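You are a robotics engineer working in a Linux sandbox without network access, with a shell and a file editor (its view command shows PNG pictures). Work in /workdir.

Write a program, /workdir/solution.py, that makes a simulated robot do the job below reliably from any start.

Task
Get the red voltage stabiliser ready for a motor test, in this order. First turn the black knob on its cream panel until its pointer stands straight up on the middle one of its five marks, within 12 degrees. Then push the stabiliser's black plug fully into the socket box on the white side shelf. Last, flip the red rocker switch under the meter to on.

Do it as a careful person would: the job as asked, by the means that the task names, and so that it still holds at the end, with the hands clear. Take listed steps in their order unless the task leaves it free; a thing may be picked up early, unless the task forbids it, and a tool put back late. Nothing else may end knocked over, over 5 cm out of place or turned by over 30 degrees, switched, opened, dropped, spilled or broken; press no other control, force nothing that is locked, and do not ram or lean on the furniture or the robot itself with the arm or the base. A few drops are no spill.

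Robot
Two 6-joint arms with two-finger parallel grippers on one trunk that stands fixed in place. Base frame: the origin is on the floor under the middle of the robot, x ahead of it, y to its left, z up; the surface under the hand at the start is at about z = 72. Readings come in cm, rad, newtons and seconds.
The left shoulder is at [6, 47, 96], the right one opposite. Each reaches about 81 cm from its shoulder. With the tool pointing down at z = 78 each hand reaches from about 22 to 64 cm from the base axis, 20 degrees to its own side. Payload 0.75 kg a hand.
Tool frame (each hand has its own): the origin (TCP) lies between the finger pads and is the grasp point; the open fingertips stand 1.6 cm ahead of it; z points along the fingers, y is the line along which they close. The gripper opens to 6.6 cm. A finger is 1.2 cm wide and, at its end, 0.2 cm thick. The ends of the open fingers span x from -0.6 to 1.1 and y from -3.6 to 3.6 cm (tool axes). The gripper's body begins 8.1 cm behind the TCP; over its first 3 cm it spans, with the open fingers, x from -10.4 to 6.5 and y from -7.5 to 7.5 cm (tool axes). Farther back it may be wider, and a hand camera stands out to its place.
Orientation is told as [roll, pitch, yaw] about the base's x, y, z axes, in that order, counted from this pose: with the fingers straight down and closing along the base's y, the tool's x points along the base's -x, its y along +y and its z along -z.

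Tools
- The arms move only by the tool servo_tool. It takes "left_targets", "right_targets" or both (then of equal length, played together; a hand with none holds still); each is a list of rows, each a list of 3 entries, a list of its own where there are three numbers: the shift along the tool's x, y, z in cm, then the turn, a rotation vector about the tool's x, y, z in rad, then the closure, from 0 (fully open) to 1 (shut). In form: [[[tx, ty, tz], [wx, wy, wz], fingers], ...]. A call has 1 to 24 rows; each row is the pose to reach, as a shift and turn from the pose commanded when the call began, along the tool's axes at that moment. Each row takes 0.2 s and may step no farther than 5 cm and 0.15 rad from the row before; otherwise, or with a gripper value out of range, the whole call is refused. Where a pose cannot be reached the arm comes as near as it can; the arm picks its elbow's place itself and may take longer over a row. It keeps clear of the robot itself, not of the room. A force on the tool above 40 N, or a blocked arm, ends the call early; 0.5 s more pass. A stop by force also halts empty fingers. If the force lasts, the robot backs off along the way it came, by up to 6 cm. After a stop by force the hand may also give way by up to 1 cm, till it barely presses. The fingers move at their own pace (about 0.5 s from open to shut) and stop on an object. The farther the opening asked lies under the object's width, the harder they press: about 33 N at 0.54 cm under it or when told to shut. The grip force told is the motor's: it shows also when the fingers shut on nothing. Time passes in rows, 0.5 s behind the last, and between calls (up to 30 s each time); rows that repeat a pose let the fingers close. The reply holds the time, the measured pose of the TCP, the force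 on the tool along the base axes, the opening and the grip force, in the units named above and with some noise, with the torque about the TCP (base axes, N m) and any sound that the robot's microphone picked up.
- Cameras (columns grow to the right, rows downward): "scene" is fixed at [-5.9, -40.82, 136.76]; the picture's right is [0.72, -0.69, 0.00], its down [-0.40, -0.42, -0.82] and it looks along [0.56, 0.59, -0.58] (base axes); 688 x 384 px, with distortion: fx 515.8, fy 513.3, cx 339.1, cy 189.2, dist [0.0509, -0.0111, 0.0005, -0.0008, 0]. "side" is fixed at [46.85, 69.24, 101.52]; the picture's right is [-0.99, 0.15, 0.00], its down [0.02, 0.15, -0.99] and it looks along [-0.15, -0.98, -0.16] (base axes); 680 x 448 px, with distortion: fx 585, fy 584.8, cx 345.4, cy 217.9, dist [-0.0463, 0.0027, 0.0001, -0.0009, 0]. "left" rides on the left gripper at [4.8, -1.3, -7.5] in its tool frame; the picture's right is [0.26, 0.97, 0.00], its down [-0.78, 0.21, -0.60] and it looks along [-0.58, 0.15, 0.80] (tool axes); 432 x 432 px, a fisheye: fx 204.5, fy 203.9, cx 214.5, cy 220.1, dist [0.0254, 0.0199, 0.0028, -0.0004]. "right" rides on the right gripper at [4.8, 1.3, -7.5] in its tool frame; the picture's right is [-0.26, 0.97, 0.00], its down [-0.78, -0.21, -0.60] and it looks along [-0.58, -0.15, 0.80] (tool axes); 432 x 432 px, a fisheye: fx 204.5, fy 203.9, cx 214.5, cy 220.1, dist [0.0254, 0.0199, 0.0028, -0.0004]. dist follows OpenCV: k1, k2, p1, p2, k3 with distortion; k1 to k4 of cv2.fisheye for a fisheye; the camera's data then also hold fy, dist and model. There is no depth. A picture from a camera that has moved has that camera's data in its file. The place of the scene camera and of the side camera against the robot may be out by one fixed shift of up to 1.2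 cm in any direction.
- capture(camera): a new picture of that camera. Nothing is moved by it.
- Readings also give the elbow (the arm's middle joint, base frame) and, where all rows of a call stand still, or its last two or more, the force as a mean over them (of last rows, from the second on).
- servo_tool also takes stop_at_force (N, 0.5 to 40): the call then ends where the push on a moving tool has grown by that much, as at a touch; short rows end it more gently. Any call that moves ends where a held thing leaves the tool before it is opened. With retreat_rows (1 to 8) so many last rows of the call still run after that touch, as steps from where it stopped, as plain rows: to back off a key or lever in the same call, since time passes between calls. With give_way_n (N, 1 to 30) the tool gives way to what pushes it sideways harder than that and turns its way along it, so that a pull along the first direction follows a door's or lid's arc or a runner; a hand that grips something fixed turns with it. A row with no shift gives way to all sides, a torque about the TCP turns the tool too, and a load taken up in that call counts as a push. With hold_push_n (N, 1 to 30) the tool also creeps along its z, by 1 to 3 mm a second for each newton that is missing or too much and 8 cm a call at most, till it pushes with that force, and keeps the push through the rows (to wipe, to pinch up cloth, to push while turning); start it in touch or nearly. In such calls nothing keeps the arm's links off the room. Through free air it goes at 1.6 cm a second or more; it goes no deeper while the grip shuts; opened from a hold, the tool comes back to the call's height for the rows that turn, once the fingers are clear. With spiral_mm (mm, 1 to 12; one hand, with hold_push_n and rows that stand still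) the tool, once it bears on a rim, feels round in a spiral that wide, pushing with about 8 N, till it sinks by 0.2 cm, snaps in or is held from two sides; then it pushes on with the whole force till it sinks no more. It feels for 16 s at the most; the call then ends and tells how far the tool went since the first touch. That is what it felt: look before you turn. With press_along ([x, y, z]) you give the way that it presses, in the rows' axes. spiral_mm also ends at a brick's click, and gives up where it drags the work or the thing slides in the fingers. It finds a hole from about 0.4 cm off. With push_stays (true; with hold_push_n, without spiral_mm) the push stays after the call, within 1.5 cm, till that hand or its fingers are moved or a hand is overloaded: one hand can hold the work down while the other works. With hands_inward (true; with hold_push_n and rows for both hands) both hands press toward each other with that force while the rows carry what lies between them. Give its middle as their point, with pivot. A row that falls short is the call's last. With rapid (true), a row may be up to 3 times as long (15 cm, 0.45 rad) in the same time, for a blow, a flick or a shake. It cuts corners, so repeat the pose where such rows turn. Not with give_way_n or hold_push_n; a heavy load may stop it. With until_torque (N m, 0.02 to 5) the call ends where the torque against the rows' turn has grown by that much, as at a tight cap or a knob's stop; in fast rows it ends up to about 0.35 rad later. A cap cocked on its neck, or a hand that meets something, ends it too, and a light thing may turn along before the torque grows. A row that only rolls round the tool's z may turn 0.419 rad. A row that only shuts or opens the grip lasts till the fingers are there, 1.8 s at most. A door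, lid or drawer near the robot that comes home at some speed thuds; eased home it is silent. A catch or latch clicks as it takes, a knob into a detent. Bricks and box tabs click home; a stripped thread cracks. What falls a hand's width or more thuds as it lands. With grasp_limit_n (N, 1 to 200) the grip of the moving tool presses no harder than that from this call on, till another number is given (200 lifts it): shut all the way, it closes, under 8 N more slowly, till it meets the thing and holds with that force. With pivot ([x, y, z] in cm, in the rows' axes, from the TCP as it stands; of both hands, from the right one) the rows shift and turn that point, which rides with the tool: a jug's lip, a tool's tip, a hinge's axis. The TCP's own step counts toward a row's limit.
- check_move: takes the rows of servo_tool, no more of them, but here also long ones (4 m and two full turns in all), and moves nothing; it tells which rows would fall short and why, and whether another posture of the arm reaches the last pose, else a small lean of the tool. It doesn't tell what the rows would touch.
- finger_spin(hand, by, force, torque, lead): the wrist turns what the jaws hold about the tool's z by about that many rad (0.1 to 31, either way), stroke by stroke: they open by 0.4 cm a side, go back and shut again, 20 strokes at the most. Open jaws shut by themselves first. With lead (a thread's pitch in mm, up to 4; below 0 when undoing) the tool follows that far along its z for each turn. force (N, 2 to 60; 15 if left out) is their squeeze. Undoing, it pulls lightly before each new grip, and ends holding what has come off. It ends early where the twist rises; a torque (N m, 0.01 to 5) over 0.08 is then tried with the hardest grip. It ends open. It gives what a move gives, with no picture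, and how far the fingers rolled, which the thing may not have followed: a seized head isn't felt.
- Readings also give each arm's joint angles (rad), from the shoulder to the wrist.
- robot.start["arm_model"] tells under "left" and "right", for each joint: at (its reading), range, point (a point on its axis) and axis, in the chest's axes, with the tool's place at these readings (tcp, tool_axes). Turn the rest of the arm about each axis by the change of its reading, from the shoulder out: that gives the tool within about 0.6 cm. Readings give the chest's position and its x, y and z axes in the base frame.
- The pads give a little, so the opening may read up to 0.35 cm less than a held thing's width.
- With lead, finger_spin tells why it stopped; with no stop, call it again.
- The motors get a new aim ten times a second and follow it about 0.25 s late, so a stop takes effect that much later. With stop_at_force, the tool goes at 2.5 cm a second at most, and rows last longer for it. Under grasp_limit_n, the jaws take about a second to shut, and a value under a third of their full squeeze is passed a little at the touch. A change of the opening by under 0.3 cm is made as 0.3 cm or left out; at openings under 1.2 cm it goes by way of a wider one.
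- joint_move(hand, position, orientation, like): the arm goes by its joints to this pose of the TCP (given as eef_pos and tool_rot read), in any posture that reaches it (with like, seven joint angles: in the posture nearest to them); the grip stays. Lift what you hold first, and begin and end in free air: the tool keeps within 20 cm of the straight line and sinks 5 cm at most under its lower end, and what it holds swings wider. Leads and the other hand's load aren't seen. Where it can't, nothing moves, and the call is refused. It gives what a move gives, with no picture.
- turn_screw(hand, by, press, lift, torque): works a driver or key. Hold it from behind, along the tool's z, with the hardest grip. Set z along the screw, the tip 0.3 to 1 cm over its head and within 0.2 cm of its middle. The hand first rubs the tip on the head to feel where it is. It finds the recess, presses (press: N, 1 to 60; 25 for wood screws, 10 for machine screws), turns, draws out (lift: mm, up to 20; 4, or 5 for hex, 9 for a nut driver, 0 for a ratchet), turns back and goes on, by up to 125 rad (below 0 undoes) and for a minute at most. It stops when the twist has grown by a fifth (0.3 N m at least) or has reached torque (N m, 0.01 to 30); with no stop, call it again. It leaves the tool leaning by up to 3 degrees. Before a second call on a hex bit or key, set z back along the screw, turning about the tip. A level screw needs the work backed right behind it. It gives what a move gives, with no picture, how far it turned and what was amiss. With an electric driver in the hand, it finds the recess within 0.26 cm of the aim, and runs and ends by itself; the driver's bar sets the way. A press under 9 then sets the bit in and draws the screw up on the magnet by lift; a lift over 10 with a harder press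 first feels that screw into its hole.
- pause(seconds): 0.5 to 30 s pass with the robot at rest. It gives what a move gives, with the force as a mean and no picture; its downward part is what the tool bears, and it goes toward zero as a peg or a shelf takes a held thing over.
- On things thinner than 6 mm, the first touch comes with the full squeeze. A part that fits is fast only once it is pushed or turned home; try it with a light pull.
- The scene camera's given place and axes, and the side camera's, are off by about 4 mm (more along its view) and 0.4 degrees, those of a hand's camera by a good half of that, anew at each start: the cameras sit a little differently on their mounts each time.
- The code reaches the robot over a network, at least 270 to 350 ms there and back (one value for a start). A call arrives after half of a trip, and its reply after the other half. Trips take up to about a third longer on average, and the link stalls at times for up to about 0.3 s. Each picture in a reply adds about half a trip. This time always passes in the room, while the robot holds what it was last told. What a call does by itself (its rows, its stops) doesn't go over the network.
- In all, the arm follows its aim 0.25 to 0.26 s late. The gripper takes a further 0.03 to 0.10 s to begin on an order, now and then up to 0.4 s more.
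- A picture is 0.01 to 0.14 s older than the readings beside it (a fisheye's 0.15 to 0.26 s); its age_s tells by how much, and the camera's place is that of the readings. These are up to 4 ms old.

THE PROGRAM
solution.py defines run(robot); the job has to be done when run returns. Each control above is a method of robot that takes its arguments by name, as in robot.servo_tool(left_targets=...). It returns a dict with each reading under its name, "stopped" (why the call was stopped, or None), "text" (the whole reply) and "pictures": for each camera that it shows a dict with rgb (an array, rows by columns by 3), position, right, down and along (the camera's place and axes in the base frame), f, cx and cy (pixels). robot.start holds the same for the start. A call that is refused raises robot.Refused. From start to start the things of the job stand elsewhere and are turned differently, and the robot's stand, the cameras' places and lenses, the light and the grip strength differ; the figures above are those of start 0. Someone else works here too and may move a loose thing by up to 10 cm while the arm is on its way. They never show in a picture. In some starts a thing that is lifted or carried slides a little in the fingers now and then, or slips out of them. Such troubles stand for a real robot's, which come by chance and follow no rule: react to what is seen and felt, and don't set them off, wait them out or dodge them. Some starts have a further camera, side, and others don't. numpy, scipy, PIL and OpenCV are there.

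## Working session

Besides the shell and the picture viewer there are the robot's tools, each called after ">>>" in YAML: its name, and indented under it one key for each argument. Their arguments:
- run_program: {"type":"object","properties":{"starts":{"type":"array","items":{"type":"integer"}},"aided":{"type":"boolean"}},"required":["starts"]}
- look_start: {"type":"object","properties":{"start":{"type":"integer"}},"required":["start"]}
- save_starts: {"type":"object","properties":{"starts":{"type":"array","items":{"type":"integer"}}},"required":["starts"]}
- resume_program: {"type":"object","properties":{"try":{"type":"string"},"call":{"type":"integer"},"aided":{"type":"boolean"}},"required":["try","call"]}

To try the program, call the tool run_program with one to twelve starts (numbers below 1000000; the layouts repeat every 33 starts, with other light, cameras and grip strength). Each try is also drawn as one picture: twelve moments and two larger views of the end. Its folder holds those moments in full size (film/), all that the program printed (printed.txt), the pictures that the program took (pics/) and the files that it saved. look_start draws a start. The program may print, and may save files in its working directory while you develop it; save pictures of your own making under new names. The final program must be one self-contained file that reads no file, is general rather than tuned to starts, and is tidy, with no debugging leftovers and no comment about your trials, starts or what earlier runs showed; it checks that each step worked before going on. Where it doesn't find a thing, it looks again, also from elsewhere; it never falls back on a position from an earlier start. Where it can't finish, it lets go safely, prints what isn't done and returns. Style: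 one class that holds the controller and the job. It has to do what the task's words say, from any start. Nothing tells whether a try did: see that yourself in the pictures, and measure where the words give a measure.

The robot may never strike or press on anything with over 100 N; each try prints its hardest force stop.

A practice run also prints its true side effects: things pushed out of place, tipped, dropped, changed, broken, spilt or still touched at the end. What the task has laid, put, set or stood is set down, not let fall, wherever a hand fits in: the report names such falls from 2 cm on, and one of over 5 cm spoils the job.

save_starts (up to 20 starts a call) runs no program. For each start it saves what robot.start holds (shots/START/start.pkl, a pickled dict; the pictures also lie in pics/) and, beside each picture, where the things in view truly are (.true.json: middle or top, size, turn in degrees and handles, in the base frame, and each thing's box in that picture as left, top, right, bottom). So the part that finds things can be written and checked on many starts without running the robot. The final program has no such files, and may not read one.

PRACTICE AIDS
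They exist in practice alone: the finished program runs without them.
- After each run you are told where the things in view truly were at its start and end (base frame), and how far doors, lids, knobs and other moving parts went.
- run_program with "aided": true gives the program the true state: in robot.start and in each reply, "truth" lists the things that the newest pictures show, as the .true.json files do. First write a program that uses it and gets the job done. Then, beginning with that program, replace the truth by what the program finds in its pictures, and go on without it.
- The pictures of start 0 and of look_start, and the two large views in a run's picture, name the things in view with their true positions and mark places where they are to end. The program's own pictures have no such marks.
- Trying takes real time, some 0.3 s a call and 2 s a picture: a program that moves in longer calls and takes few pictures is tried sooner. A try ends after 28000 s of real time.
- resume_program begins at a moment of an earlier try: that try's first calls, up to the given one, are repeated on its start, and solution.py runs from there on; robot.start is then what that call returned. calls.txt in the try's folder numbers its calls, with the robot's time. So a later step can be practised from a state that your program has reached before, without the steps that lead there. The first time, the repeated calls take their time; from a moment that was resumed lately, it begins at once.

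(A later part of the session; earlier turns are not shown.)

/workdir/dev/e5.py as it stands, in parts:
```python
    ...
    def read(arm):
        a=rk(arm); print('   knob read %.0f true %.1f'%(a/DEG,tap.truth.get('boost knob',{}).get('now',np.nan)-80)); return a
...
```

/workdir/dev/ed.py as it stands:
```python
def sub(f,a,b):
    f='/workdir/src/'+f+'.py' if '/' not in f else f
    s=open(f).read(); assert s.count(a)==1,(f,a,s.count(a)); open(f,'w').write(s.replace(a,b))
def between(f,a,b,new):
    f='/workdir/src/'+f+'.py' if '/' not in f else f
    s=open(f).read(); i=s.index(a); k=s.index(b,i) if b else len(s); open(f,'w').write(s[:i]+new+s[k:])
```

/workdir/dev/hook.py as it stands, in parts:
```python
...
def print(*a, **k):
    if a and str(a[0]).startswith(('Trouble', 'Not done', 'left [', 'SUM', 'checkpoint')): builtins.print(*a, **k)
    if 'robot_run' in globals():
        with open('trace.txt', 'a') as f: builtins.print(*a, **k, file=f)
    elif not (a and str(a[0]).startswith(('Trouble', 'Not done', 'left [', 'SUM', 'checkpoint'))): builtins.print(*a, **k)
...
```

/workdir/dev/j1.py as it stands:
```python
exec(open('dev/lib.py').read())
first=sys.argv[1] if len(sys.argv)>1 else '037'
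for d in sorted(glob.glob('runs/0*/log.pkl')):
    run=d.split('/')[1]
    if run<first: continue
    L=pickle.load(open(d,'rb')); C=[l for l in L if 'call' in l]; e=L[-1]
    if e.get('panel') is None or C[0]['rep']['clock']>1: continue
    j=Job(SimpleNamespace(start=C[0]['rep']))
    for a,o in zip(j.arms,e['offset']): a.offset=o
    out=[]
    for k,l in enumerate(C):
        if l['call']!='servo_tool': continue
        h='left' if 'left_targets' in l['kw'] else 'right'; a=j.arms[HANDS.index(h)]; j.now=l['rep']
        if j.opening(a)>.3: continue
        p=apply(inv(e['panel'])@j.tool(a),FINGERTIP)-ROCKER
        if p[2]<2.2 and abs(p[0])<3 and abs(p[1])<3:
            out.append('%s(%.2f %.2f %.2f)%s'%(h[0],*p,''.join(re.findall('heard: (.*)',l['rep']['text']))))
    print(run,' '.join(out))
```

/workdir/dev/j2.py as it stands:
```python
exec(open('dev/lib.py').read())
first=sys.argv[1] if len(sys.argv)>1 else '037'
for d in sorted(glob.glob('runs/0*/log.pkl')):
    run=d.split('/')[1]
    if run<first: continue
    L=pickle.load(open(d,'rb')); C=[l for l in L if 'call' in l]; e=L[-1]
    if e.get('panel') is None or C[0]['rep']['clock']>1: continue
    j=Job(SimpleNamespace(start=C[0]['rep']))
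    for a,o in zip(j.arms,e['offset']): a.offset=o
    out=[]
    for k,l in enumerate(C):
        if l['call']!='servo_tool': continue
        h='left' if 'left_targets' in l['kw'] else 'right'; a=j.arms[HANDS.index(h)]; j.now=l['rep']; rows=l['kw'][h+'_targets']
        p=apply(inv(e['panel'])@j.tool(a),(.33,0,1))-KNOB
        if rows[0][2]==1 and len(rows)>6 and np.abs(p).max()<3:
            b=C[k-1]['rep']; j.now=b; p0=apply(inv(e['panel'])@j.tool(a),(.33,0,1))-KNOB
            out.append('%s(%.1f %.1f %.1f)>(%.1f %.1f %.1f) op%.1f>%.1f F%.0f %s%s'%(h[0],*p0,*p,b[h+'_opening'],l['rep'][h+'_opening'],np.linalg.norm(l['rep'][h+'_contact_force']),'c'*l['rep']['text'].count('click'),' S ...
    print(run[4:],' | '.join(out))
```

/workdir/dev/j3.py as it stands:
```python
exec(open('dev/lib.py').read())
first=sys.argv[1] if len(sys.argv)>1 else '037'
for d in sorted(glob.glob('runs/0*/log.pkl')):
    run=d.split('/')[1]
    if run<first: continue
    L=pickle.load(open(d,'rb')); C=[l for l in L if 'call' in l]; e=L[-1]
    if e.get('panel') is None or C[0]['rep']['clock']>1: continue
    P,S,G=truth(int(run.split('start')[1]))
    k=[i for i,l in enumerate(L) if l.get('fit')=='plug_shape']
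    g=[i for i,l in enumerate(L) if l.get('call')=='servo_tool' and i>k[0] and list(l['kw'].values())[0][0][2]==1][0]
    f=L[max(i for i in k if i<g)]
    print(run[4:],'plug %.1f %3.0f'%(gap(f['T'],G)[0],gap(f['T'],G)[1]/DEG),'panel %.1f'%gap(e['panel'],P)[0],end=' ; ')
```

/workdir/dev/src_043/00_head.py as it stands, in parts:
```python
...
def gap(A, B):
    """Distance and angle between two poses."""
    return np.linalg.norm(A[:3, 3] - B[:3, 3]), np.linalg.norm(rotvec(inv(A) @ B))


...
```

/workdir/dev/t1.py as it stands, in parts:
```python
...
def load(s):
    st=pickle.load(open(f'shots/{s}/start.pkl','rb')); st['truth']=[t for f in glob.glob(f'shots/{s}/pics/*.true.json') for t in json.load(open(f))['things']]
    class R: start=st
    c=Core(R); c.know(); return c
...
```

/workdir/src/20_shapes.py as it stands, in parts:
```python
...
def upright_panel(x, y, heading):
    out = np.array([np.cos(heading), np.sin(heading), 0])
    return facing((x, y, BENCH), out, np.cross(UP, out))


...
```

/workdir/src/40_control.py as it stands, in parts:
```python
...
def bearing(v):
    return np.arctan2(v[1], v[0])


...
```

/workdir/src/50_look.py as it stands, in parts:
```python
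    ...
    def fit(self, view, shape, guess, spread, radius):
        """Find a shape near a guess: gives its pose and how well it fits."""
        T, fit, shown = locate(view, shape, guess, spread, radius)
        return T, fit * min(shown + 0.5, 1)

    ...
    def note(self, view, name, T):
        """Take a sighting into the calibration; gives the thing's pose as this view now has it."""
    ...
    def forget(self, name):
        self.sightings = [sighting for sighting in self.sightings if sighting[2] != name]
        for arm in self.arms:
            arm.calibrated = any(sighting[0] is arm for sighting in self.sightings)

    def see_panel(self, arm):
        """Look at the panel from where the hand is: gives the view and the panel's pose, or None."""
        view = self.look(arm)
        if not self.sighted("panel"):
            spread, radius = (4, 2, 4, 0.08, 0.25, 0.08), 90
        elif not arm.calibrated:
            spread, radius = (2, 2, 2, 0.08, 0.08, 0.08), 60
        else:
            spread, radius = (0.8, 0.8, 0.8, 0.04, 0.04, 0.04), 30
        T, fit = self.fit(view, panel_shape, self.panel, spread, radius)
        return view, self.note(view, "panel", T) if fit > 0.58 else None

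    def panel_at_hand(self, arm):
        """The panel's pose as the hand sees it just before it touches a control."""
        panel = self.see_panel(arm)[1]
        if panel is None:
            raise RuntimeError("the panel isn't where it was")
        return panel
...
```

```bash
cd /workdir && for r in 330 331 334 336; do grep -E "panel q|offsets|Trouble|SUM (at|panel)" runs/049_start$r/trace.txt | cut -c1-110; echo; done; python dev/j3.py 049; echo; python dev/j1.py 049; python dev/j2.py 049; grep -h "panel q" runs/04[38]*/trace.txt | python -c "
import sys,re,numpy as np
R=[[float(x) for x in re.findall(r'-?\d+\.?\d*',l.split('q=')[1])] for l in sys.stdin]
R=np.array(R); print(len(R), np.percentile(R[:,0],[0,1,5,50]))"
```

```text
   fit#5 panel q=0.81 moved [ 2.09 -1.03 -2.31] [-1.8  3.   2.7]
   fit#8 panel q=0.76 moved [-0.1   0.15 -0.33] [-0.9 -0.  -0. ]
   fit#10 panel q=0.77 moved [-0.02  0.03 -0.02] [-0.7  0.3  0. ]
SUM at turn_knob
SUM panel shifted [5.   0.   0.13]
   fit#13 panel q=0.39 moved [-0.63  0.43  0.48] [-2.9 -0.6  0.4]
Trouble: the panel isn't where it was
   fit#31 panel q=0.86 moved [-4.96 -0.06 -0.09] [-0.  -0.2  0.4]
   fit#34 panel q=0.31 moved [-0.88  0.24 -0.09] [ 2.   0.9 -1.1]
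   fit#37 panel q=0.46 moved [-3.7  0.4 -0.1] [ 2.5  0.5 -0.7]
   fit#40 panel q=0.52 moved [-4.69  0.08  0.04] [-0.6  0.6 -0.2]
Trouble: the stabiliser's panel wasn't found
   fit#58 panel q=0.83 moved [-0.15  0.1  -2.48] [0.3 4.7 0.2]
   fit#61 panel q=0.75 moved [-0.08  0.15 -0.28] [-0.8 -0.  -0.1]
   fit#63 panel q=0.76 moved [0.03 0.08 0.01] [-0.2 -0.1  0.2]
   fit#66 panel q=0.68 moved [0.02 0.07 0.01] [ 1.  -0.5  0.3]
   fit#75 panel q=0.79 moved [ 0.01  0.07 -0.22] [-0.1 -0.9  0.3]
   fit#78 panel q=0.70 moved [0.06 0.06 0.04] [ 0.5 -0.3  0.2]
   fit#87 panel q=0.76 moved [ 0.08  0.02 -0.04] [-0.3 -0.5  0.4]
   fit#93 panel q=0.78 moved [0.89 0.31 1.11] [0.8 0.4 0.2]
   fit#96 panel q=0.80 moved [-0.03 -0.12  0.01] [-0.6  0.2 -0.2]
   fit#184 panel q=0.81 moved [-0.09 -0.01  0.04] [ 0.1  0.3 -0.2]
   fit#187 panel q=0.75 moved [-0.06 -0.01 -0.07] [-0.5  0.7 -0.3]
   fit#189 panel q=0.73 moved [-0.05 -0.03 -0.05] [-0.3  0.2 -0.1]
   fit#192 panel q=0.82 moved [ 0.02  0.08 -0.08] [-0.3 -0.4  0.1]
   fit#204 panel q=0.73 moved [ 0.01  0.01 -0.04] [-0.2 -0.2  0.1]
offsets [ 0.5  0.1 -0.1  0.4  0.6 -0.4] [ 1.4  0.2 -0.5 -3.  -1.3  1.1]

   fit#5 panel q=0.80 moved [-0.92  0.82 -2.3 ] [ 2.6  2.3 -0.6]
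   fit#8 panel q=0.75 moved [ 0.16 -0.02 -0.02] [ 0.3 -0.3  0.4]
   fit#10 panel q=0.74 moved [ 0.07  0.01 -0.03] [ 0.4 -0.3  0.1]
SUM at turn_knob
SUM panel shifted [-8.    0.    0.09]
   fit#16 panel q=0.38 moved [ 1.77  0.29 -0.15] [-1.6 -1.5  1. ]
Trouble: the panel isn't where it was
   fit#36 panel q=0.84 moved [ 9.33  0.71 -1.05] [ 0.7 -1.1  2.2]
   fit#39 panel q=0.78 moved [ 0.11  0.31 -0.43] [-0.7  2.8 -1.2]
   fit#41 panel q=0.78 moved [ 0.04 -0.    0.02] [-0.9  1.3 -0.8]
   fit#46 panel q=0.78 moved [-1.21  1.37 -0.72] [ 0.5  3.8 -1.4]
   fit#58 panel q=0.77 moved [-0.84  0.28 -0.2 ] [-0.6  2.1 -1.6]
   fit#61 panel q=0.81 moved [-0.01  0.09 -0.1 ] [-0.2  0.7 -0.4]
   fit#72 panel q=0.75 moved [-0.09  0.07 -0.08] [ 0.4  0.1 -0.5]
Trouble: the plug isn't where it was
   fit#157 panel q=0.82 moved [-0.07 -0.19 -0.08] [-0.4  0.9 -0.2]
   fit#160 panel q=0.76 moved [ 0.06 -0.01  0.  ] [ 0.2  0.3 -0.3]
   fit#162 panel q=0.77 moved [ 0.03 -0.04  0.02] [ 0.2  0.3 -0.4]
   fit#165 panel q=0.80 moved [ 0.09 -0.18  0.09] [-0.7  0.1 -0.3]
   fit#175 panel q=0.79 moved [ 0.1  -0.07  0.07] [-0.7 -0.  -0.2]
offsets [ 6.1 -0.1  0.1  1.7  1.2  0.5] [-2.9 -3.4  5.1  1.  -3.6 -2.4]

   fit#5 panel q=0.81 moved [-2.07  1.07 -2.38] [ 2.3  3.5 -2.3]
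   fit#8 panel q=0.78 moved [-0.29  0.01  0.05] [ 0.4 -0.2 -0.4]
   fit#10 panel q=0.77 moved [-0.07  0.02  0.02] [ 0.1 -0.3 -0. ]
   fit#13 panel q=0.68 moved [-0.08  0.1   0.05] [ 0.8 -0.2 -0. ]
   fit#22 panel q=0.80 moved [-0.01 -0.01 -0.09] [-0.2 -0.6  0.1]
   fit#25 panel q=0.70 moved [-0.02 -0.03 -0.02] [ 1.1 -0.1  0.1]
   fit#35 panel q=0.76 moved [0.08 0.01 0.06] [ 0.2 -0.7  0.1]
   fit#41 panel q=0.84 moved [ 2.02  0.67 -1.18] [1.4 1.  3.1]
   fit#44 panel q=0.79 moved [ 0.16 -0.01  0.11] [ 0.2 -0.3  0.3]
Trouble: the plug isn't where it was
   fit#153 panel q=0.81 moved [ 0.02 -0.05 -0.12] [-0.   0.3 -0.1]
   fit#156 panel q=0.77 moved [-0.03 -0.03 -0.04] [-0.2  0.3 -0.1]
   fit#158 panel q=0.80 moved [-0.02 -0.01 -0.01] [-0.1  0.2 -0.1]
SUM at press_rocker
SUM panel shifted [-2.5   0.    0.69]
   fit#161 panel q=0.78 moved [ 2.49 -0.1  -0.65] [-0.7 -0.  -0.1]
   fit#171 panel q=0.78 moved [ 2.5  -0.08 -0.53] [-0.8  0.   0. ]
offsets [-0.1 -0.3  0.7  1.3  1.7  1.9] [ 0.1 -0.4  1.   2.3 -0.3 -1.9]

   fit#5 panel q=0.79 moved [-3.32  1.2  -0.6 ] [ 2.8  8.1 -1.8]
   fit#8 panel q=0.72 moved [ 0.23 -0.05 -0.13] [0.5 0.2 0.2]
   fit#10 panel q=0.71 moved [ 0.07  0.   -0.05] [0.3 0.1 0.1]
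SUM at turn_knob
SUM panel shifted [5.   0.   0.97]
   fit#13 panel q=0.39 moved [-0.43  0.02 -0.23] [-2.5  0.   0.3]
Trouble: the panel isn't where it was
   fit#31 panel q=0.80 moved [-5.21 -0.05 -0.96] [ 0.   0.1 -0.2]
   fit#34 panel q=0.33 moved [-0.8  -0.01 -0.54] [ 1.5  1.6 -1. ]
   fit#37 panel q=0.69 moved [-4.06 -0.12 -0.15] [ 0.7 -0.5  1. ]
   fit#39 panel q=0.70 moved [-3.85 -0.25 -0.07] [-0.3 -0.8  1.4]
   fit#42 panel q=0.37 moved [-0.05 -0.11 -0.82] [ 2.3  0.2 -0.2]
Trouble: the panel isn't where it was
   fit#60 panel q=0.80 moved [-4.7   0.15 -0.83] [ 0.2 -0.  -0.7]
   fit#63 panel q=0.77 moved [-1.12  0.06 -0.69] [-0.4  0.6 -0.3]
   fit#65 panel q=0.74 moved [-0.58  0.01 -0.55] [-0.1  0.4 -0.3]
   fit#71 panel q=0.71 moved [ 0.15  0.08 -0.57] [ 1.5 -1.2  0.8]
   fit#80 panel q=0.74 moved [-0.1   0.08 -0.35] [ 0.  -0.2  0.1]
   fit#86 panel q=0.72 moved [-0.12 -0.04 -0.17] [ 0.9 -0.2 -0. ]
   fit#95 panel q=0.75 moved [-0.11  0.05 -0.17] [-0.1 -0.5  0.3]
   fit#101 panel q=0.85 moved [-0.38 -0.24 -2.32] [ 0.1 -2.7 -2.5]
   fit#104 panel q=0.78 moved [ 0.05  0.19 -0.18] [ 0.1  0.1 -0.3]
   fit#162 panel q=0.83 moved [-0.12 -0.04 -0.1 ] [ 0.2  0.1 -0.5]
   fit#165 panel q=0.80 moved [-0.01  0.02 -0.01] [ 0.1 -0.  -0.4]
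   fit#167 panel q=0.79 moved [-0.01  0.02  0.02] [ 0.1 -0.  -0.3]
   fit#172 panel q=0.84 moved [-0.15 -0.04  0.03] [-0.7  0.1 -0.6]
   fit#182 panel q=0.87 moved [-0.01 -0.04  0.09] [-0.7 -0.3 -0.3]
   fit#185 panel q=0.80 moved [-0.08 -0.05 -0.02] [-0.4  0.3 -0.5]
offsets [ 0.2 -0.5  0.5 -1.4 -0.9 -0.8] [-2.2 -0.3 -0.1  3.7  1.8  0.7]

start330 plug 0.6   3 panel 0.3 ; start331 plug 7.2 172 panel 7.9 ; start334 plug 0.9   2 panel 2.6 ; start336 plug 0.2 178 panel 0.3 ; 
049_start330 r(0.22 0.65 1.27) r(-0.14 0.59 0.87) r(0.02 0.91 0.56)click r(-0.01 0.91 2.03)
049_start331 l(0.06 0.75 1.64) l(0.16 0.33 0.76)click l(0.22 0.83 2.06)
049_start334 r(2.40 0.68 0.88) r(2.35 0.74 0.14)click r(2.36 0.86 1.12)
049_start336 l(0.04 0.41 1.58) l(-0.04 0.86 0.76)click
start330 r(0.0 -0.2 1.6)>(-0.1 0.1 1.6) op3.3>2.9 F22 c | r(-0.0 -0.1 1.6)>(-0.1 -0.1 1.6) op2.9>2.9 F22 c
start331 l(0.0 0.1 1.4)>(0.1 0.1 1.5) op2.9>2.9 F28 c | l(0.0 0.1 1.4)>(0.1 0.1 1.4) op2.9>2.9 F15 c
start334 r(2.3 0.0 0.8)>(2.4 -0.0 0.8) op2.9>2.9 F23 c | r(2.3 0.2 0.9)>(2.4 0.1 0.9) op2.9>2.8 F15 c
start336 r(-0.1 -0.2 1.3)>(-0.2 -0.1 1.4) op3.6>3.6 F22 c | r(-0.1 -0.2 1.4)>(-0.2 -0.1 1.5) op2.9>2.9 F22 c
300 [0.64 0.65 0.67 0.77]
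```

```bash
cd /workdir && python - <<'E'
exec(open('dev/lib.py').read())
D=[]
for d in sorted(glob.glob('runs/0*/log.pkl')):
    run=d.split('/')[1]
    if not '037'<=run<'049': continue
    for l in pickle.load(open(d,'rb')):
        if l.get('fit')=='panel_shape' and l['radius']==30: D.append((round(gap(l['T'],l['guess'])[0],2),run,round(l['q'],2)))
print(len(D),sorted(D)[-10:])
exec(open('dev/ed.py').read())
sub('50_look','''        T, fit = self.fit(view, panel_shape, self.panel, spread, radius)
        return view, self.note(view, "panel", T) if fit > 0.58 else None
''','''        T, fit = self.fit(view, panel_shape, self.panel, spread, radius)
        if fit < 0.58:
            return view, None
        if arm.calibrated and gap(T, self.panel)[0] > 2:
            self.forget("panel")  # it has been moved
            self.panel = upright_panel(*T[:2, 3], bearing(T[:3, 2]))
        return view, self.note(view, "panel", T)
''')
E
cat src/10_vision.py
```

```text
534 [(np.float64(0.63), '043_start343', np.float64(0.8)), (np.float64(0.64), '048_start351', np.float64(0.76)), (np.float64(0.67), '039_start308', np.float64(0.75)), (np.float64(0.69), '048_start353', np.float64(0.79)), (np.float64(0.72), '043_start342', np.float64(0.79)), (np.float64(0.75), '048_start354', np.float64(0.78)), (np.float64(0.82), '037_start219', np.float64(0.77)), (np.float64(0.82), '039_start299', np.float64(0.71)), (np.float64(0.91), '043_start349', np.float64(0.76)), (np.float64(1.2), '039_start299', np.float64(0.69))]

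# ---------------------------------------------------------------------------- pictures

def project(view, points):
    """Pixels of points that are given in the camera's axes."""
    pic = view.pic
    d = pic.get("dist", np.zeros(5))
    x, y, z = np.moveaxis(points, -1, 0)
    if pic.get("model") == "fisheye":
        r = np.maximum(np.hypot(x, y), 1e-9)
        t = np.arctan2(r, z)
        s = t * t
        k = t * (1 + s * (d[0] + s * (d[1] + s * (d[2] + s * d[3])))) / r
        u, v = x * k, y * k
    else:
        x, y = x / np.maximum(z, 1e-3), y / np.maximum(z, 1e-3)
        s = np.minimum(x * x + y * y, 1.5)
        k = 1 + s * (d[0] + s * (d[1] + s * d[4]))
        u = x * k + 2 * d[2] * x * y + d[3] * (s + 2 * x * x)
        v = y * k + d[2] * (s + 2 * y * y) + 2 * d[3] * x * y
    pixels = np.stack([pic["f"] * u + pic["cx"], pic.get("fy", pic["f"]) * v + pic["cy"]], -1)
    return np.clip(pixels, -3000, 3000)


def sight(view, pixels):
    """World directions of pixels."""
    pic = view.pic
    flat = (np.reshape(pixels, (-1, 2)) - (pic["cx"], pic["cy"])) / (pic["f"], pic.get("fy", pic["f"]))
    r = np.maximum(np.linalg.norm(flat, axis=1, keepdims=True), 1e-9)
    t = np.linspace(0, 1.5 if pic.get("model") == "fisheye" else 0.85, 200)
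    radius = project(view, np.column_stack([np.sin(t), 0 * t, np.cos(t)]))[:, 0] - pic["cx"]
    t = np.interp(r, radius / pic["f"], t)
    return np.hstack([flat / r * np.sin(t), np.cos(t)]) @ view.place[:3, :3].T


def on_level(view, pixels, height):
    """World points at this height that the pixels show (far away for rays that miss it)."""
    rays, eye = sight(view, pixels), view.place[:3, 3]
    return eye + rays * ((height - eye[2]) / np.minimum(rays[:, 2:], -1e-3))


def sample(image, pixels):
    flat = np.asarray(pixels, np.float32).reshape(-1, pixels.shape[-2], 2)
    values = cv2.remap(image, flat, None, cv2.INTER_LINEAR, borderMode=cv2.BORDER_CONSTANT)
    return values.reshape(pixels.shape[:-1] + image.shape[2:])


def make_view(pic, place):
    """A picture with its camera's pose, prepared for finding edges."""
    rgb = np.asarray(pic["rgb"], np.float32)
    view = SimpleNamespace(pic=pic, place=place, rgb=rgb, maps=None)
    view.light = cv2.GaussianBlur(np.sqrt(rgb @ np.float32([0.2, 0.6, 0.2]) + 4), (0, 0), 0.7)
    soft = cv2.GaussianBlur(rgb, (0, 0), 1.3)
    view.tint = np.sqrt(soft[..., 0] + 4) - np.sqrt(soft[..., 2] + 4)
    view.free = np.zeros(rgb.shape[:2], np.float32)
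    view.free[3:-3, 3:-3] = 1
    if pic.get("model") == "fisheye":
        rows, columns = np.indices(view.free.shape)
        view.free *= np.hypot(columns - pic["cx"], rows - pic["cy"]) < 1.1 * pic["f"]
    return view


def hide(view, corners):
    """Leave out what lies behind the polygon with these world corners."""
    t = np.linspace(0, 1, 9)[:, None]
    border = np.vstack([a + t * (b - a) for a, b in zip(corners, np.roll(corners, -1, 0))])
    cv2.fillPoly(view.free, [np.int32(np.round(project(view, apply(inv(view.place), border))))], 0)


# An outline is an array of rows (point, tangent, kind). Seen in the picture, a STEP is brighter
# on the left of its tangent, an EDGE is a step either way and a LINE is thin and dark.
STEP, EDGE, LINE = 0, 1, 2


def path(corners, kind, spacing=0.5, closed=False):
    corners = np.asarray(corners, float)
    rows = []
    for a, b in zip(corners, np.roll(corners, -1, 0) if closed else corners[1:]):
        n = max(1, round(np.linalg.norm(b - a) / spacing))
        rows += [np.r_[a + (b - a) * (i + 0.5) / n, unit(b - a), kind] for i in range(n)]
    return np.array(rows)


def ring(x, y, z, radius, kind, count, bright_inside=False):
    t = np.arange(count) * 2 * np.pi / count
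    c, s, one, way = np.cos(t), np.sin(t), np.ones(count), 1 if bright_inside else -1
    return np.column_stack([x + radius * c, y + radius * s, z * one,
                            -way * s, way * c, 0 * one, kind * one])


def frame(x, y, z, width, height, kind, spacing=0.5, bright_inside=False):
    turns = [(-1, -1), (1, -1), (1, 1), (-1, 1)][::1 if bright_inside else -1]
    return path([(x + a * width / 2, y + b * height / 2, z) for a, b in turns], kind, spacing, True)


def drawn(view, shape, T):
    """The outline of `shape` at the world pose T, with its pixels and their normals."""
    seen = inv(view.place) @ T
    outline = shape(inv(seen)[:3, 3])
    points = apply(seen, outline[:, :3])
    pixels = project(view, points)
    along = unit(project(view, points + 0.01 * outline[:, 3:6] @ seen[:3, :3].T) - pixels)
    return outline, pixels, np.column_stack([along[:, 1], -along[:, 0]])


def edge_maps(view, pad):
    """How well each pixel answers to each kind of edge in each of 16 directions."""
    if view.maps is None:
        slopes = [[cv2.Sobel(image, cv2.CV_32F, dx, 1 - dx, scale=1 / 8) for dx in (1, 0)]
                  for image in (cv2.GaussianBlur(view.light, (0, 0), 0.7), 2 * view.tint)]
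        total = sum(gx * gx + gy * gy for gx, gy in slopes) + 0.012
        maps = np.zeros((2, 16) + view.free.shape, np.float32)
        for k in range(16):
            c, s = np.cos(k * np.pi / 8), np.sin(k * np.pi / 8)
            light, tint = [np.float32(gx * c + gy * s) for gx, gy in slopes]
            either = ((light * light + tint * tint) / total) ** 2
            for kind, answer in ((STEP, either * (light > 0)), (EDGE, either)):
                answer = cv2.blur(cv2.dilate(answer, np.ones((3, 3))), (3, 3))
                maps[kind, k] = np.where(view.free > 0, answer, 0.15)
        view.maps = np.pad(maps, ((0, 0), (0, 0), (pad, pad), (pad, pad)), constant_values=0.15)
    return view.maps


def search(view, shape, guesses, radius, keep=4, stride=2):
    """Slide each guess over the picture by up to `radius` pixels.

    Gives the best few as (score, guess, the pixel to which the guess's origin has slid).
    """
    pad = 128
    maps = edge_maps(view, pad)
    windows = np.lib.stride_tricks.sliding_window_view(maps, (2 * radius + 1,) * 2, (2, 3))
    found = []
    for T in guesses:
        outline, pixels, normals = drawn(view, shape, T)
        corner = np.clip(np.int32(np.round(pixels)) + pad - radius, 0,
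                         np.array(windows.shape[3:1:-1]) - 1)
        way = np.int32(np.round(np.arctan2(normals[:, 1], normals[:, 0]) * 8 / np.pi)) % 16
        kind = np.minimum(np.int32(outline[:, 6]), EDGE)
        score = windows[kind, way, corner[:, 1], corner[:, 0], ::stride, ::stride].mean(0)
        row, column = np.unravel_index(score.argmax(), score.shape)
        origin = project(view, apply(inv(view.place), T[:3, 3]))
        found.append((score.max(), T, origin + np.array([column, row]) * stride - radius))
    return sorted(found, key=lambda item: -item[0])[:keep]


def swung(view, T, pixel):
    """The pose T, turned about the camera until its origin shows at this pixel."""
    eye = view.place[:3, 3]
    old, new = unit(T[:3, 3] - eye), sight(view, pixel)[0]
    axis = np.cross(old, new)
    return pose(eye, unit(axis) * np.arctan2(np.linalg.norm(axis), old @ new)) @ pose(-eye) @ T


def nearest_edges(view, kinds, pixels, normals, reach):
    """For each outline point, the way along its normal to a fitting edge, and its strength."""
    steps = np.arange(-2 * reach - 4, 2 * reach + 5) / 2
    grid = pixels[:, None] + steps[:, None] * normals[:, None]
    side = 0.7 * normals[:, None, ::-1] * (1, -1)
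    light, tint = [sum(sample(image, grid + k * side) for k in (-1, 0, 1)) / 3
                   for image in (view.light, view.tint)]
    rise, change = [image[:, 4:-2] - image[:, 2:-4] for image in (light, tint)]
    dip = 0.8 * (np.minimum(light[:, 6:], light[:, :-6]) - light[:, 3:-3])
    answer = np.choose(np.int32(kinds)[:, None], [rise, np.hypot(rise, 2 * change), dip])
    answer = np.maximum(answer, 0) * (sample(view.free, grid[:, 3:-3]) > 0.99)
    before, middle, after = answer[:, :-2], answer[:, 1:-1], answer[:, 2:]
    strength = middle ** 2 / (middle ** 2 + 0.012) * ((middle >= before) & (middle > after))
    steps = steps[4:-4]
    best = (strength * middle ** 0.25 * np.exp(-0.7 * (steps / reach) ** 2)).argmax(1)
    a, b, c, strength = [v[np.arange(len(best)), best] for v in (before, middle, after, strength)]
    return steps[best] + np.clip(0.25 * (c - a) / np.maximum(2 * b - a - c, 1e-6), -0.3, 0.3), strength


def refine(view, shape, T, spread, prior=None, reaches=(5, 4, 3, 2, 2, 1.5)):
    """Fit the pose T to the picture's edges.

    `spread` tells how far it may stray from `prior`, in shifts and turns along the prior's axes.
    Gives the pose, the share of the visible outline that lies on edges and the share in view.
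    """
    prior = T if prior is None else prior
    stiffness = np.diag(1 / np.square(spread))
    back = inv(view.place)
    for reach in reaches:
        outline, pixels, normals = drawn(view, shape, T)
        way, strength = nearest_edges(view, outline[:, 6], pixels, normals, reach)
        goal = pixels + way[:, None] * normals
        slopes = np.column_stack([
            ((project(view, apply(back @ T @ pose(d[:3], d[3:]), outline[:, :3])) - pixels)
             * normals).sum(1) for d in 1e-4 * np.eye(6)]) / 1e-4
        for _ in range(3):
            miss = ((goal - project(view, apply(back @ T, outline[:, :3]))) * normals).sum(1)
            weight = 2 * strength / (1 + (miss / (0.35 * reach)) ** 2) ** 2
            off = inv(prior) @ T
            step = np.linalg.solve((slopes.T * weight) @ slopes + stiffness,
                                   (slopes.T * weight) @ miss - stiffness @ np.r_[off[:3, 3], rotvec(off)])
            T = T @ pose(step[:3], step[3:])
    free = sample(view.free, pixels) > 0.99
    return T, (strength * np.exp(-(miss / 1.0) ** 2))[free].sum() / max(free.sum(), 1), free.mean()


def locate(view, shape, guess, spread, radius, tries=60):
    """Find a shape near a guessed pose: gives the pose, its fit and the share of it in view."""
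    random = np.random.default_rng(0)
    best = refine(view, shape, guess, spread)
    centre = guess
    for scale in (1, 0.5, 0.25):
        draws = scale * np.asarray(spread) * random.uniform(-1.3, 1.3, (tries, 6))
        origin = project(view, apply(inv(view.place), centre[:3, 3]))
        guesses = [swung(view, centre @ pose(d[:3], d[3:]), origin) for d in draws]
        for _, T, pixel in search(view, shape, guesses, max(4, int(radius * scale ** 2)), 4):
            fit = refine(view, shape, swung(view, T, pixel), spread, guess)
            best = max(best, fit, key=lambda f: f[1] * min(f[2] + 0.4, 1))
        centre = best[0]
    return best
```

```bash
cd /workdir && ls && cat dev/build.sh && wc -l src/* && cat src/00_head* src/10_vision*
```

```text
dev
pics
runs
shots
solution.py
src
start0
#!/bin/bash
cd /workdir; if [ -n "$1" ]; then cat src/*.py dev/hook.py dev/$1.py > solution.py; else cat src/*.py > solution.py; fi; python -c "import solution"; rm -rf __pycache__
   69 src/00_head.py
  214 src/10_vision.py
  276 src/20_shapes.py
  148 src/30_arm.py
  296 src/40_control.py
  182 src/50_look.py
   37 src/60_knob.py
   66 src/65_find.py
  247 src/70_plug.py
   45 src/80_switch.py
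   49 src/90_run.py
 1629 total
"""Set the stabiliser's knob, plug the stabiliser in and switch it on.

Lengths are in cm and angles in rad. A pose is a 4 x 4 matrix; world poses are in the base frame.
"""
import itertools
import re
from types import SimpleNamespace

import cv2
import numpy as np
from scipy.optimize import least_squares, nnls
from scipy.spatial.transform import Rotation

UP = np.array([0.0, 0.0, 1.0])
HANDS = ("left", "right")
TOOL_DOWN = np.diag([-1.0, 1.0, -1.0])
DEG = np.pi / 180
WIDE, SHUT = 6.6, 0.0
PATIENCE = 10  # the job is given up after this many troubles


def unit(v):
    v = np.asarray(v, float)
    return v / np.maximum(np.linalg.norm(v, axis=-1, keepdims=True), 1e-12)


def pose(shift=(0, 0, 0), turn=(0, 0, 0)):
    """A pose from a shift and a rotation vector or matrix."""
    turn = np.asarray(turn, float)
    T = np.eye(4)
    T[:3, :3] = turn if turn.ndim == 2 else cv2.Rodrigues(turn)[0]
    T[:3, 3] = shift
    return T


def inv(T):
    return pose(-T[:3, :3].T @ T[:3, 3], T[:3, :3].T)


def rotvec(T):
    return Rotation.from_matrix(T[:3, :3]).as_rotvec()


def apply(T, points):
    return np.asarray(points, float) @ T[:3, :3].T + T[:3, 3]


def facing(place, z, x):
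    """The pose at `place` with this z axis and its x axis as near to `x` as can be."""
    z = unit(z)
    x = unit(np.asarray(x, float) - z * np.dot(x, z))
    return pose(place, np.column_stack([x, np.cross(z, x), z]))


def blend(A, B, t):
    step = inv(A) @ B
    return A @ pose(t * step[:3, 3], t * rotvec(step))


def gap(A, B):
    """Distance and angle between two poses."""
    return np.linalg.norm(A[:3, 3] - B[:3, 3]), np.linalg.norm(rotvec(inv(A) @ B))


def box_distance(points, T, low, high):
    local = apply(inv(T), points)
    out = np.maximum(np.asarray(low) - local, local - np.asarray(high))
    return np.linalg.norm(np.maximum(out, 0), axis=-1) + np.minimum(out.max(-1), 0)


# ---------------------------------------------------------------------------- pictures

def project(view, points):
    """Pixels of points that are given in the camera's axes."""
    pic = view.pic
    d = pic.get("dist", np.zeros(5))
    x, y, z = np.moveaxis(points, -1, 0)
    if pic.get("model") == "fisheye":
        r = np.maximum(np.hypot(x, y), 1e-9)
        t = np.arctan2(r, z)
        s = t * t
        k = t * (1 + s * (d[0] + s * (d[1] + s * (d[2] + s * d[3])))) / r
        u, v = x * k, y * k
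    else:
        x, y = x / np.maximum(z, 1e-3), y / np.maximum(z, 1e-3)
        s = np.minimum(x * x + y * y, 1.5)
        k = 1 + s * (d[0] + s * (d[1] + s * d[4]))
        u = x * k + 2 * d[2] * x * y + d[3] * (s + 2 * x * x)
        v = y * k + d[2] * (s + 2 * y * y) + 2 * d[3] * x * y
    pixels = np.stack([pic["f"] * u + pic["cx"], pic.get("fy", pic["f"]) * v + pic["cy"]], -1)
    return np.clip(pixels, -3000, 3000)


def sight(view, pixels):
    """World directions of pixels."""
    pic = view.pic
    flat = (np.reshape(pixels, (-1, 2)) - (pic["cx"], pic["cy"])) / (pic["f"], pic.get("fy", pic["f"]))
    r = np.maximum(np.linalg.norm(flat, axis=1, keepdims=True), 1e-9)
    t = np.linspace(0, 1.5 if pic.get("model") == "fisheye" else 0.85, 200)
    radius = project(view, np.column_stack([np.sin(t), 0 * t, np.cos(t)]))[:, 0] - pic["cx"]
    t = np.interp(r, radius / pic["f"], t)
    return np.hstack([flat / r * np.sin(t), np.cos(t)]) @ view.place[:3, :3].T


def on_level(view, pixels, height):
    """World points at this height that the pixels show (far away for rays that miss it)."""
    rays, eye = sight(view, pixels), view.place[:3, 3]
    return eye + rays * ((height - eye[2]) / np.minimum(rays[:, 2:], -1e-3))


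def sample(image, pixels):
    flat = np.asarray(pixels, np.float32).reshape(-1, pixels.shape[-2], 2)
    values = cv2.remap(image, flat, None, cv2.INTER_LINEAR, borderMode=cv2.BORDER_CONSTANT)
    return values.reshape(pixels.shape[:-1] + image.shape[2:])


def make_view(pic, place):
    """A picture with its camera's pose, prepared for finding edges."""
    rgb = np.asarray(pic["rgb"], np.float32)
    view = SimpleNamespace(pic=pic, place=place, rgb=rgb, maps=None)
    view.light = cv2.GaussianBlur(np.sqrt(rgb @ np.float32([0.2, 0.6, 0.2]) + 4), (0, 0), 0.7)
    soft = cv2.GaussianBlur(rgb, (0, 0), 1.3)
    view.tint = np.sqrt(soft[..., 0] + 4) - np.sqrt(soft[..., 2] + 4)
    view.free = np.zeros(rgb.shape[:2], np.float32)
    view.free[3:-3, 3:-3] = 1
    if pic.get("model") == "fisheye":
        rows, columns = np.indices(view.free.shape)
        view.free *= np.hypot(columns - pic["cx"], rows - pic["cy"]) < 1.1 * pic["f"]
    return view


def hide(view, corners):
    """Leave out what lies behind the polygon with these world corners."""
    t = np.linspace(0, 1, 9)[:, None]
    border = np.vstack([a + t * (b - a) for a, b in zip(corners, np.roll(corners, -1, 0))])
    cv2.fillPoly(view.free, [np.int32(np.round(project(view, apply(inv(view.place), border))))], 0)


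# An outline is an array of rows (point, tangent, kind). Seen in the picture, a STEP is brighter
# on the left of its tangent, an EDGE is a step either way and a LINE is thin and dark.
STEP, EDGE, LINE = 0, 1, 2


def path(corners, kind, spacing=0.5, closed=False):
    corners = np.asarray(corners, float)
    rows = []
    for a, b in zip(corners, np.roll(corners, -1, 0) if closed else corners[1:]):
        n = max(1, round(np.linalg.norm(b - a) / spacing))
        rows += [np.r_[a + (b - a) * (i + 0.5) / n, unit(b - a), kind] for i in range(n)]
    return np.array(rows)


def ring(x, y, z, radius, kind, count, bright_inside=False):
    t = np.arange(count) * 2 * np.pi / count
    c, s, one, way = np.cos(t), np.sin(t), np.ones(count), 1 if bright_inside else -1
    return np.column_stack([x + radius * c, y + radius * s, z * one,
                            -way * s, way * c, 0 * one, kind * one])


def frame(x, y, z, width, height, kind, spacing=0.5, bright_inside=False):
    turns = [(-1, -1), (1, -1), (1, 1), (-1, 1)][::1 if bright_inside else -1]
    return path([(x + a * width / 2, y + b * height / 2, z) for a, b in turns], kind, spacing, True)


def drawn(view, shape, T):
    """The outline of `shape` at the world pose T, with its pixels and their normals."""
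    seen = inv(view.place) @ T
    outline = shape(inv(seen)[:3, 3])
    points = apply(seen, outline[:, :3])
    pixels = project(view, points)
    along = unit(project(view, points + 0.01 * outline[:, 3:6] @ seen[:3, :3].T) - pixels)
    return outline, pixels, np.column_stack([along[:, 1], -along[:, 0]])


def edge_maps(view, pad):
    """How well each pixel answers to each kind of edge in each of 16 directions."""
    if view.maps is None:
        slopes = [[cv2.Sobel(image, cv2.CV_32F, dx, 1 - dx, scale=1 / 8) for dx in (1, 0)]
                  for image in (cv2.GaussianBlur(view.light, (0, 0), 0.7), 2 * view.tint)]
        total = sum(gx * gx + gy * gy for gx, gy in slopes) + 0.012
        maps = np.zeros((2, 16) + view.free.shape, np.float32)
        for k in range(16):
            c, s = np.cos(k * np.pi / 8), np.sin(k * np.pi / 8)
            light, tint = [np.float32(gx * c + gy * s) for gx, gy in slopes]
            either = ((light * light + tint * tint) / total) ** 2
            for kind, answer in ((STEP, either * (light > 0)), (EDGE, either)):
                answer = cv2.blur(cv2.dilate(answer, np.ones((3, 3))), (3, 3))
                maps[kind, k] = np.where(view.free > 0, answer, 0.15)
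        view.maps = np.pad(maps, ((0, 0), (0, 0), (pad, pad), (pad, pad)), constant_values=0.15)
    return view.maps


def search(view, shape, guesses, radius, keep=4, stride=2):
    """Slide each guess over the picture by up to `radius` pixels.

    Gives the best few as (score, guess, the pixel to which the guess's origin has slid).
    """
    pad = 128
    maps = edge_maps(view, pad)
    windows = np.lib.stride_tricks.sliding_window_view(maps, (2 * radius + 1,) * 2, (2, 3))
    found = []
    for T in guesses:
        outline, pixels, normals = drawn(view, shape, T)
        corner = np.clip(np.int32(np.round(pixels)) + pad - radius, 0,
                         np.array(windows.shape[3:1:-1]) - 1)
        way = np.int32(np.round(np.arctan2(normals[:, 1], normals[:, 0]) * 8 / np.pi)) % 16
        kind = np.minimum(np.int32(outline[:, 6]), EDGE)
        score = windows[kind, way, corner[:, 1], corner[:, 0], ::stride, ::stride].mean(0)
        row, column = np.unravel_index(score.argmax(), score.shape)
        origin = project(view, apply(inv(view.place), T[:3, 3]))
        found.append((score.max(), T, origin + np.array([column, row]) * stride - radius))
    return sorted(found, key=lambda item: -item[0])[:keep]


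def swung(view, T, pixel):
    """The pose T, turned about the camera until its origin shows at this pixel."""
    eye = view.place[:3, 3]
    old, new = unit(T[:3, 3] - eye), sight(view, pixel)[0]
    axis = np.cross(old, new)
    return pose(eye, unit(axis) * np.arctan2(np.linalg.norm(axis), old @ new)) @ pose(-eye) @ T


def nearest_edges(view, kinds, pixels, normals, reach):
    """For each outline point, the way along its normal to a fitting edge, and its strength."""
    steps = np.arange(-2 * reach - 4, 2 * reach + 5) / 2
    grid = pixels[:, None] + steps[:, None] * normals[:, None]
    side = 0.7 * normals[:, None, ::-1] * (1, -1)
    light, tint = [sum(sample(image, grid + k * side) for k in (-1, 0, 1)) / 3
                   for image in (view.light, view.tint)]
    rise, change = [image[:, 4:-2] - image[:, 2:-4] for image in (light, tint)]
    dip = 0.8 * (np.minimum(light[:, 6:], light[:, :-6]) - light[:, 3:-3])
    answer = np.choose(np.int32(kinds)[:, None], [rise, np.hypot(rise, 2 * change), dip])
    answer = np.maximum(answer, 0) * (sample(view.free, grid[:, 3:-3]) > 0.99)
    before, middle, after = answer[:, :-2], answer[:, 1:-1], answer[:, 2:]
    strength = middle ** 2 / (middle ** 2 + 0.012) * ((middle >= before) & (middle > after))
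    steps = steps[4:-4]
    best = (strength * middle ** 0.25 * np.exp(-0.7 * (steps / reach) ** 2)).argmax(1)
    a, b, c, strength = [v[np.arange(len(best)), best] for v in (before, middle, after, strength)]
    return steps[best] + np.clip(0.25 * (c - a) / np.maximum(2 * b - a - c, 1e-6), -0.3, 0.3), strength


def refine(view, shape, T, spread, prior=None, reaches=(5, 4, 3, 2, 2, 1.5)):
    """Fit the pose T to the picture's edges.

    `spread` tells how far it may stray from `prior`, in shifts and turns along the prior's axes.
    Gives the pose, the share of the visible outline that lies on edges and the share in view.
    """
    prior = T if prior is None else prior
    stiffness = np.diag(1 / np.square(spread))
    back = inv(view.place)
    for reach in reaches:
        outline, pixels, normals = drawn(view, shape, T)
        way, strength = nearest_edges(view, outline[:, 6], pixels, normals, reach)
        goal = pixels + way[:, None] * normals
        slopes = np.column_stack([
            ((project(view, apply(back @ T @ pose(d[:3], d[3:]), outline[:, :3])) - pixels)
             * normals).sum(1) for d in 1e-4 * np.eye(6)]) / 1e-4
        for _ in range(3):
            miss = ((goal - project(view, apply(back @ T, outline[:, :3]))) * normals).sum(1)
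            weight = 2 * strength / (1 + (miss / (0.35 * reach)) ** 2) ** 2
            off = inv(prior) @ T
            step = np.linalg.solve((slopes.T * weight) @ slopes + stiffness,
                                   (slopes.T * weight) @ miss - stiffness @ np.r_[off[:3, 3], rotvec(off)])
            T = T @ pose(step[:3], step[3:])
    free = sample(view.free, pixels) > 0.99
    return T, (strength * np.exp(-(miss / 1.0) ** 2))[free].sum() / max(free.sum(), 1), free.mean()


def locate(view, shape, guess, spread, radius, tries=60):
    """Find a shape near a guessed pose: gives the pose, its fit and the share of it in view."""
    random = np.random.default_rng(0)
    best = refine(view, shape, guess, spread)
    centre = guess
    for scale in (1, 0.5, 0.25):
        draws = scale * np.asarray(spread) * random.uniform(-1.3, 1.3, (tries, 6))
        origin = project(view, apply(inv(view.place), centre[:3, 3]))
        guesses = [swung(view, centre @ pose(d[:3], d[3:]), origin) for d in draws]
        for _, T, pixel in search(view, shape, guesses, max(4, int(radius * scale ** 2)), 4):
            fit = refine(view, shape, swung(view, T, pixel), spread, guess)
            best = max(best, fit, key=lambda f: f[1] * min(f[2] + 0.4, 1))
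        centre = best[0]
    return best
```

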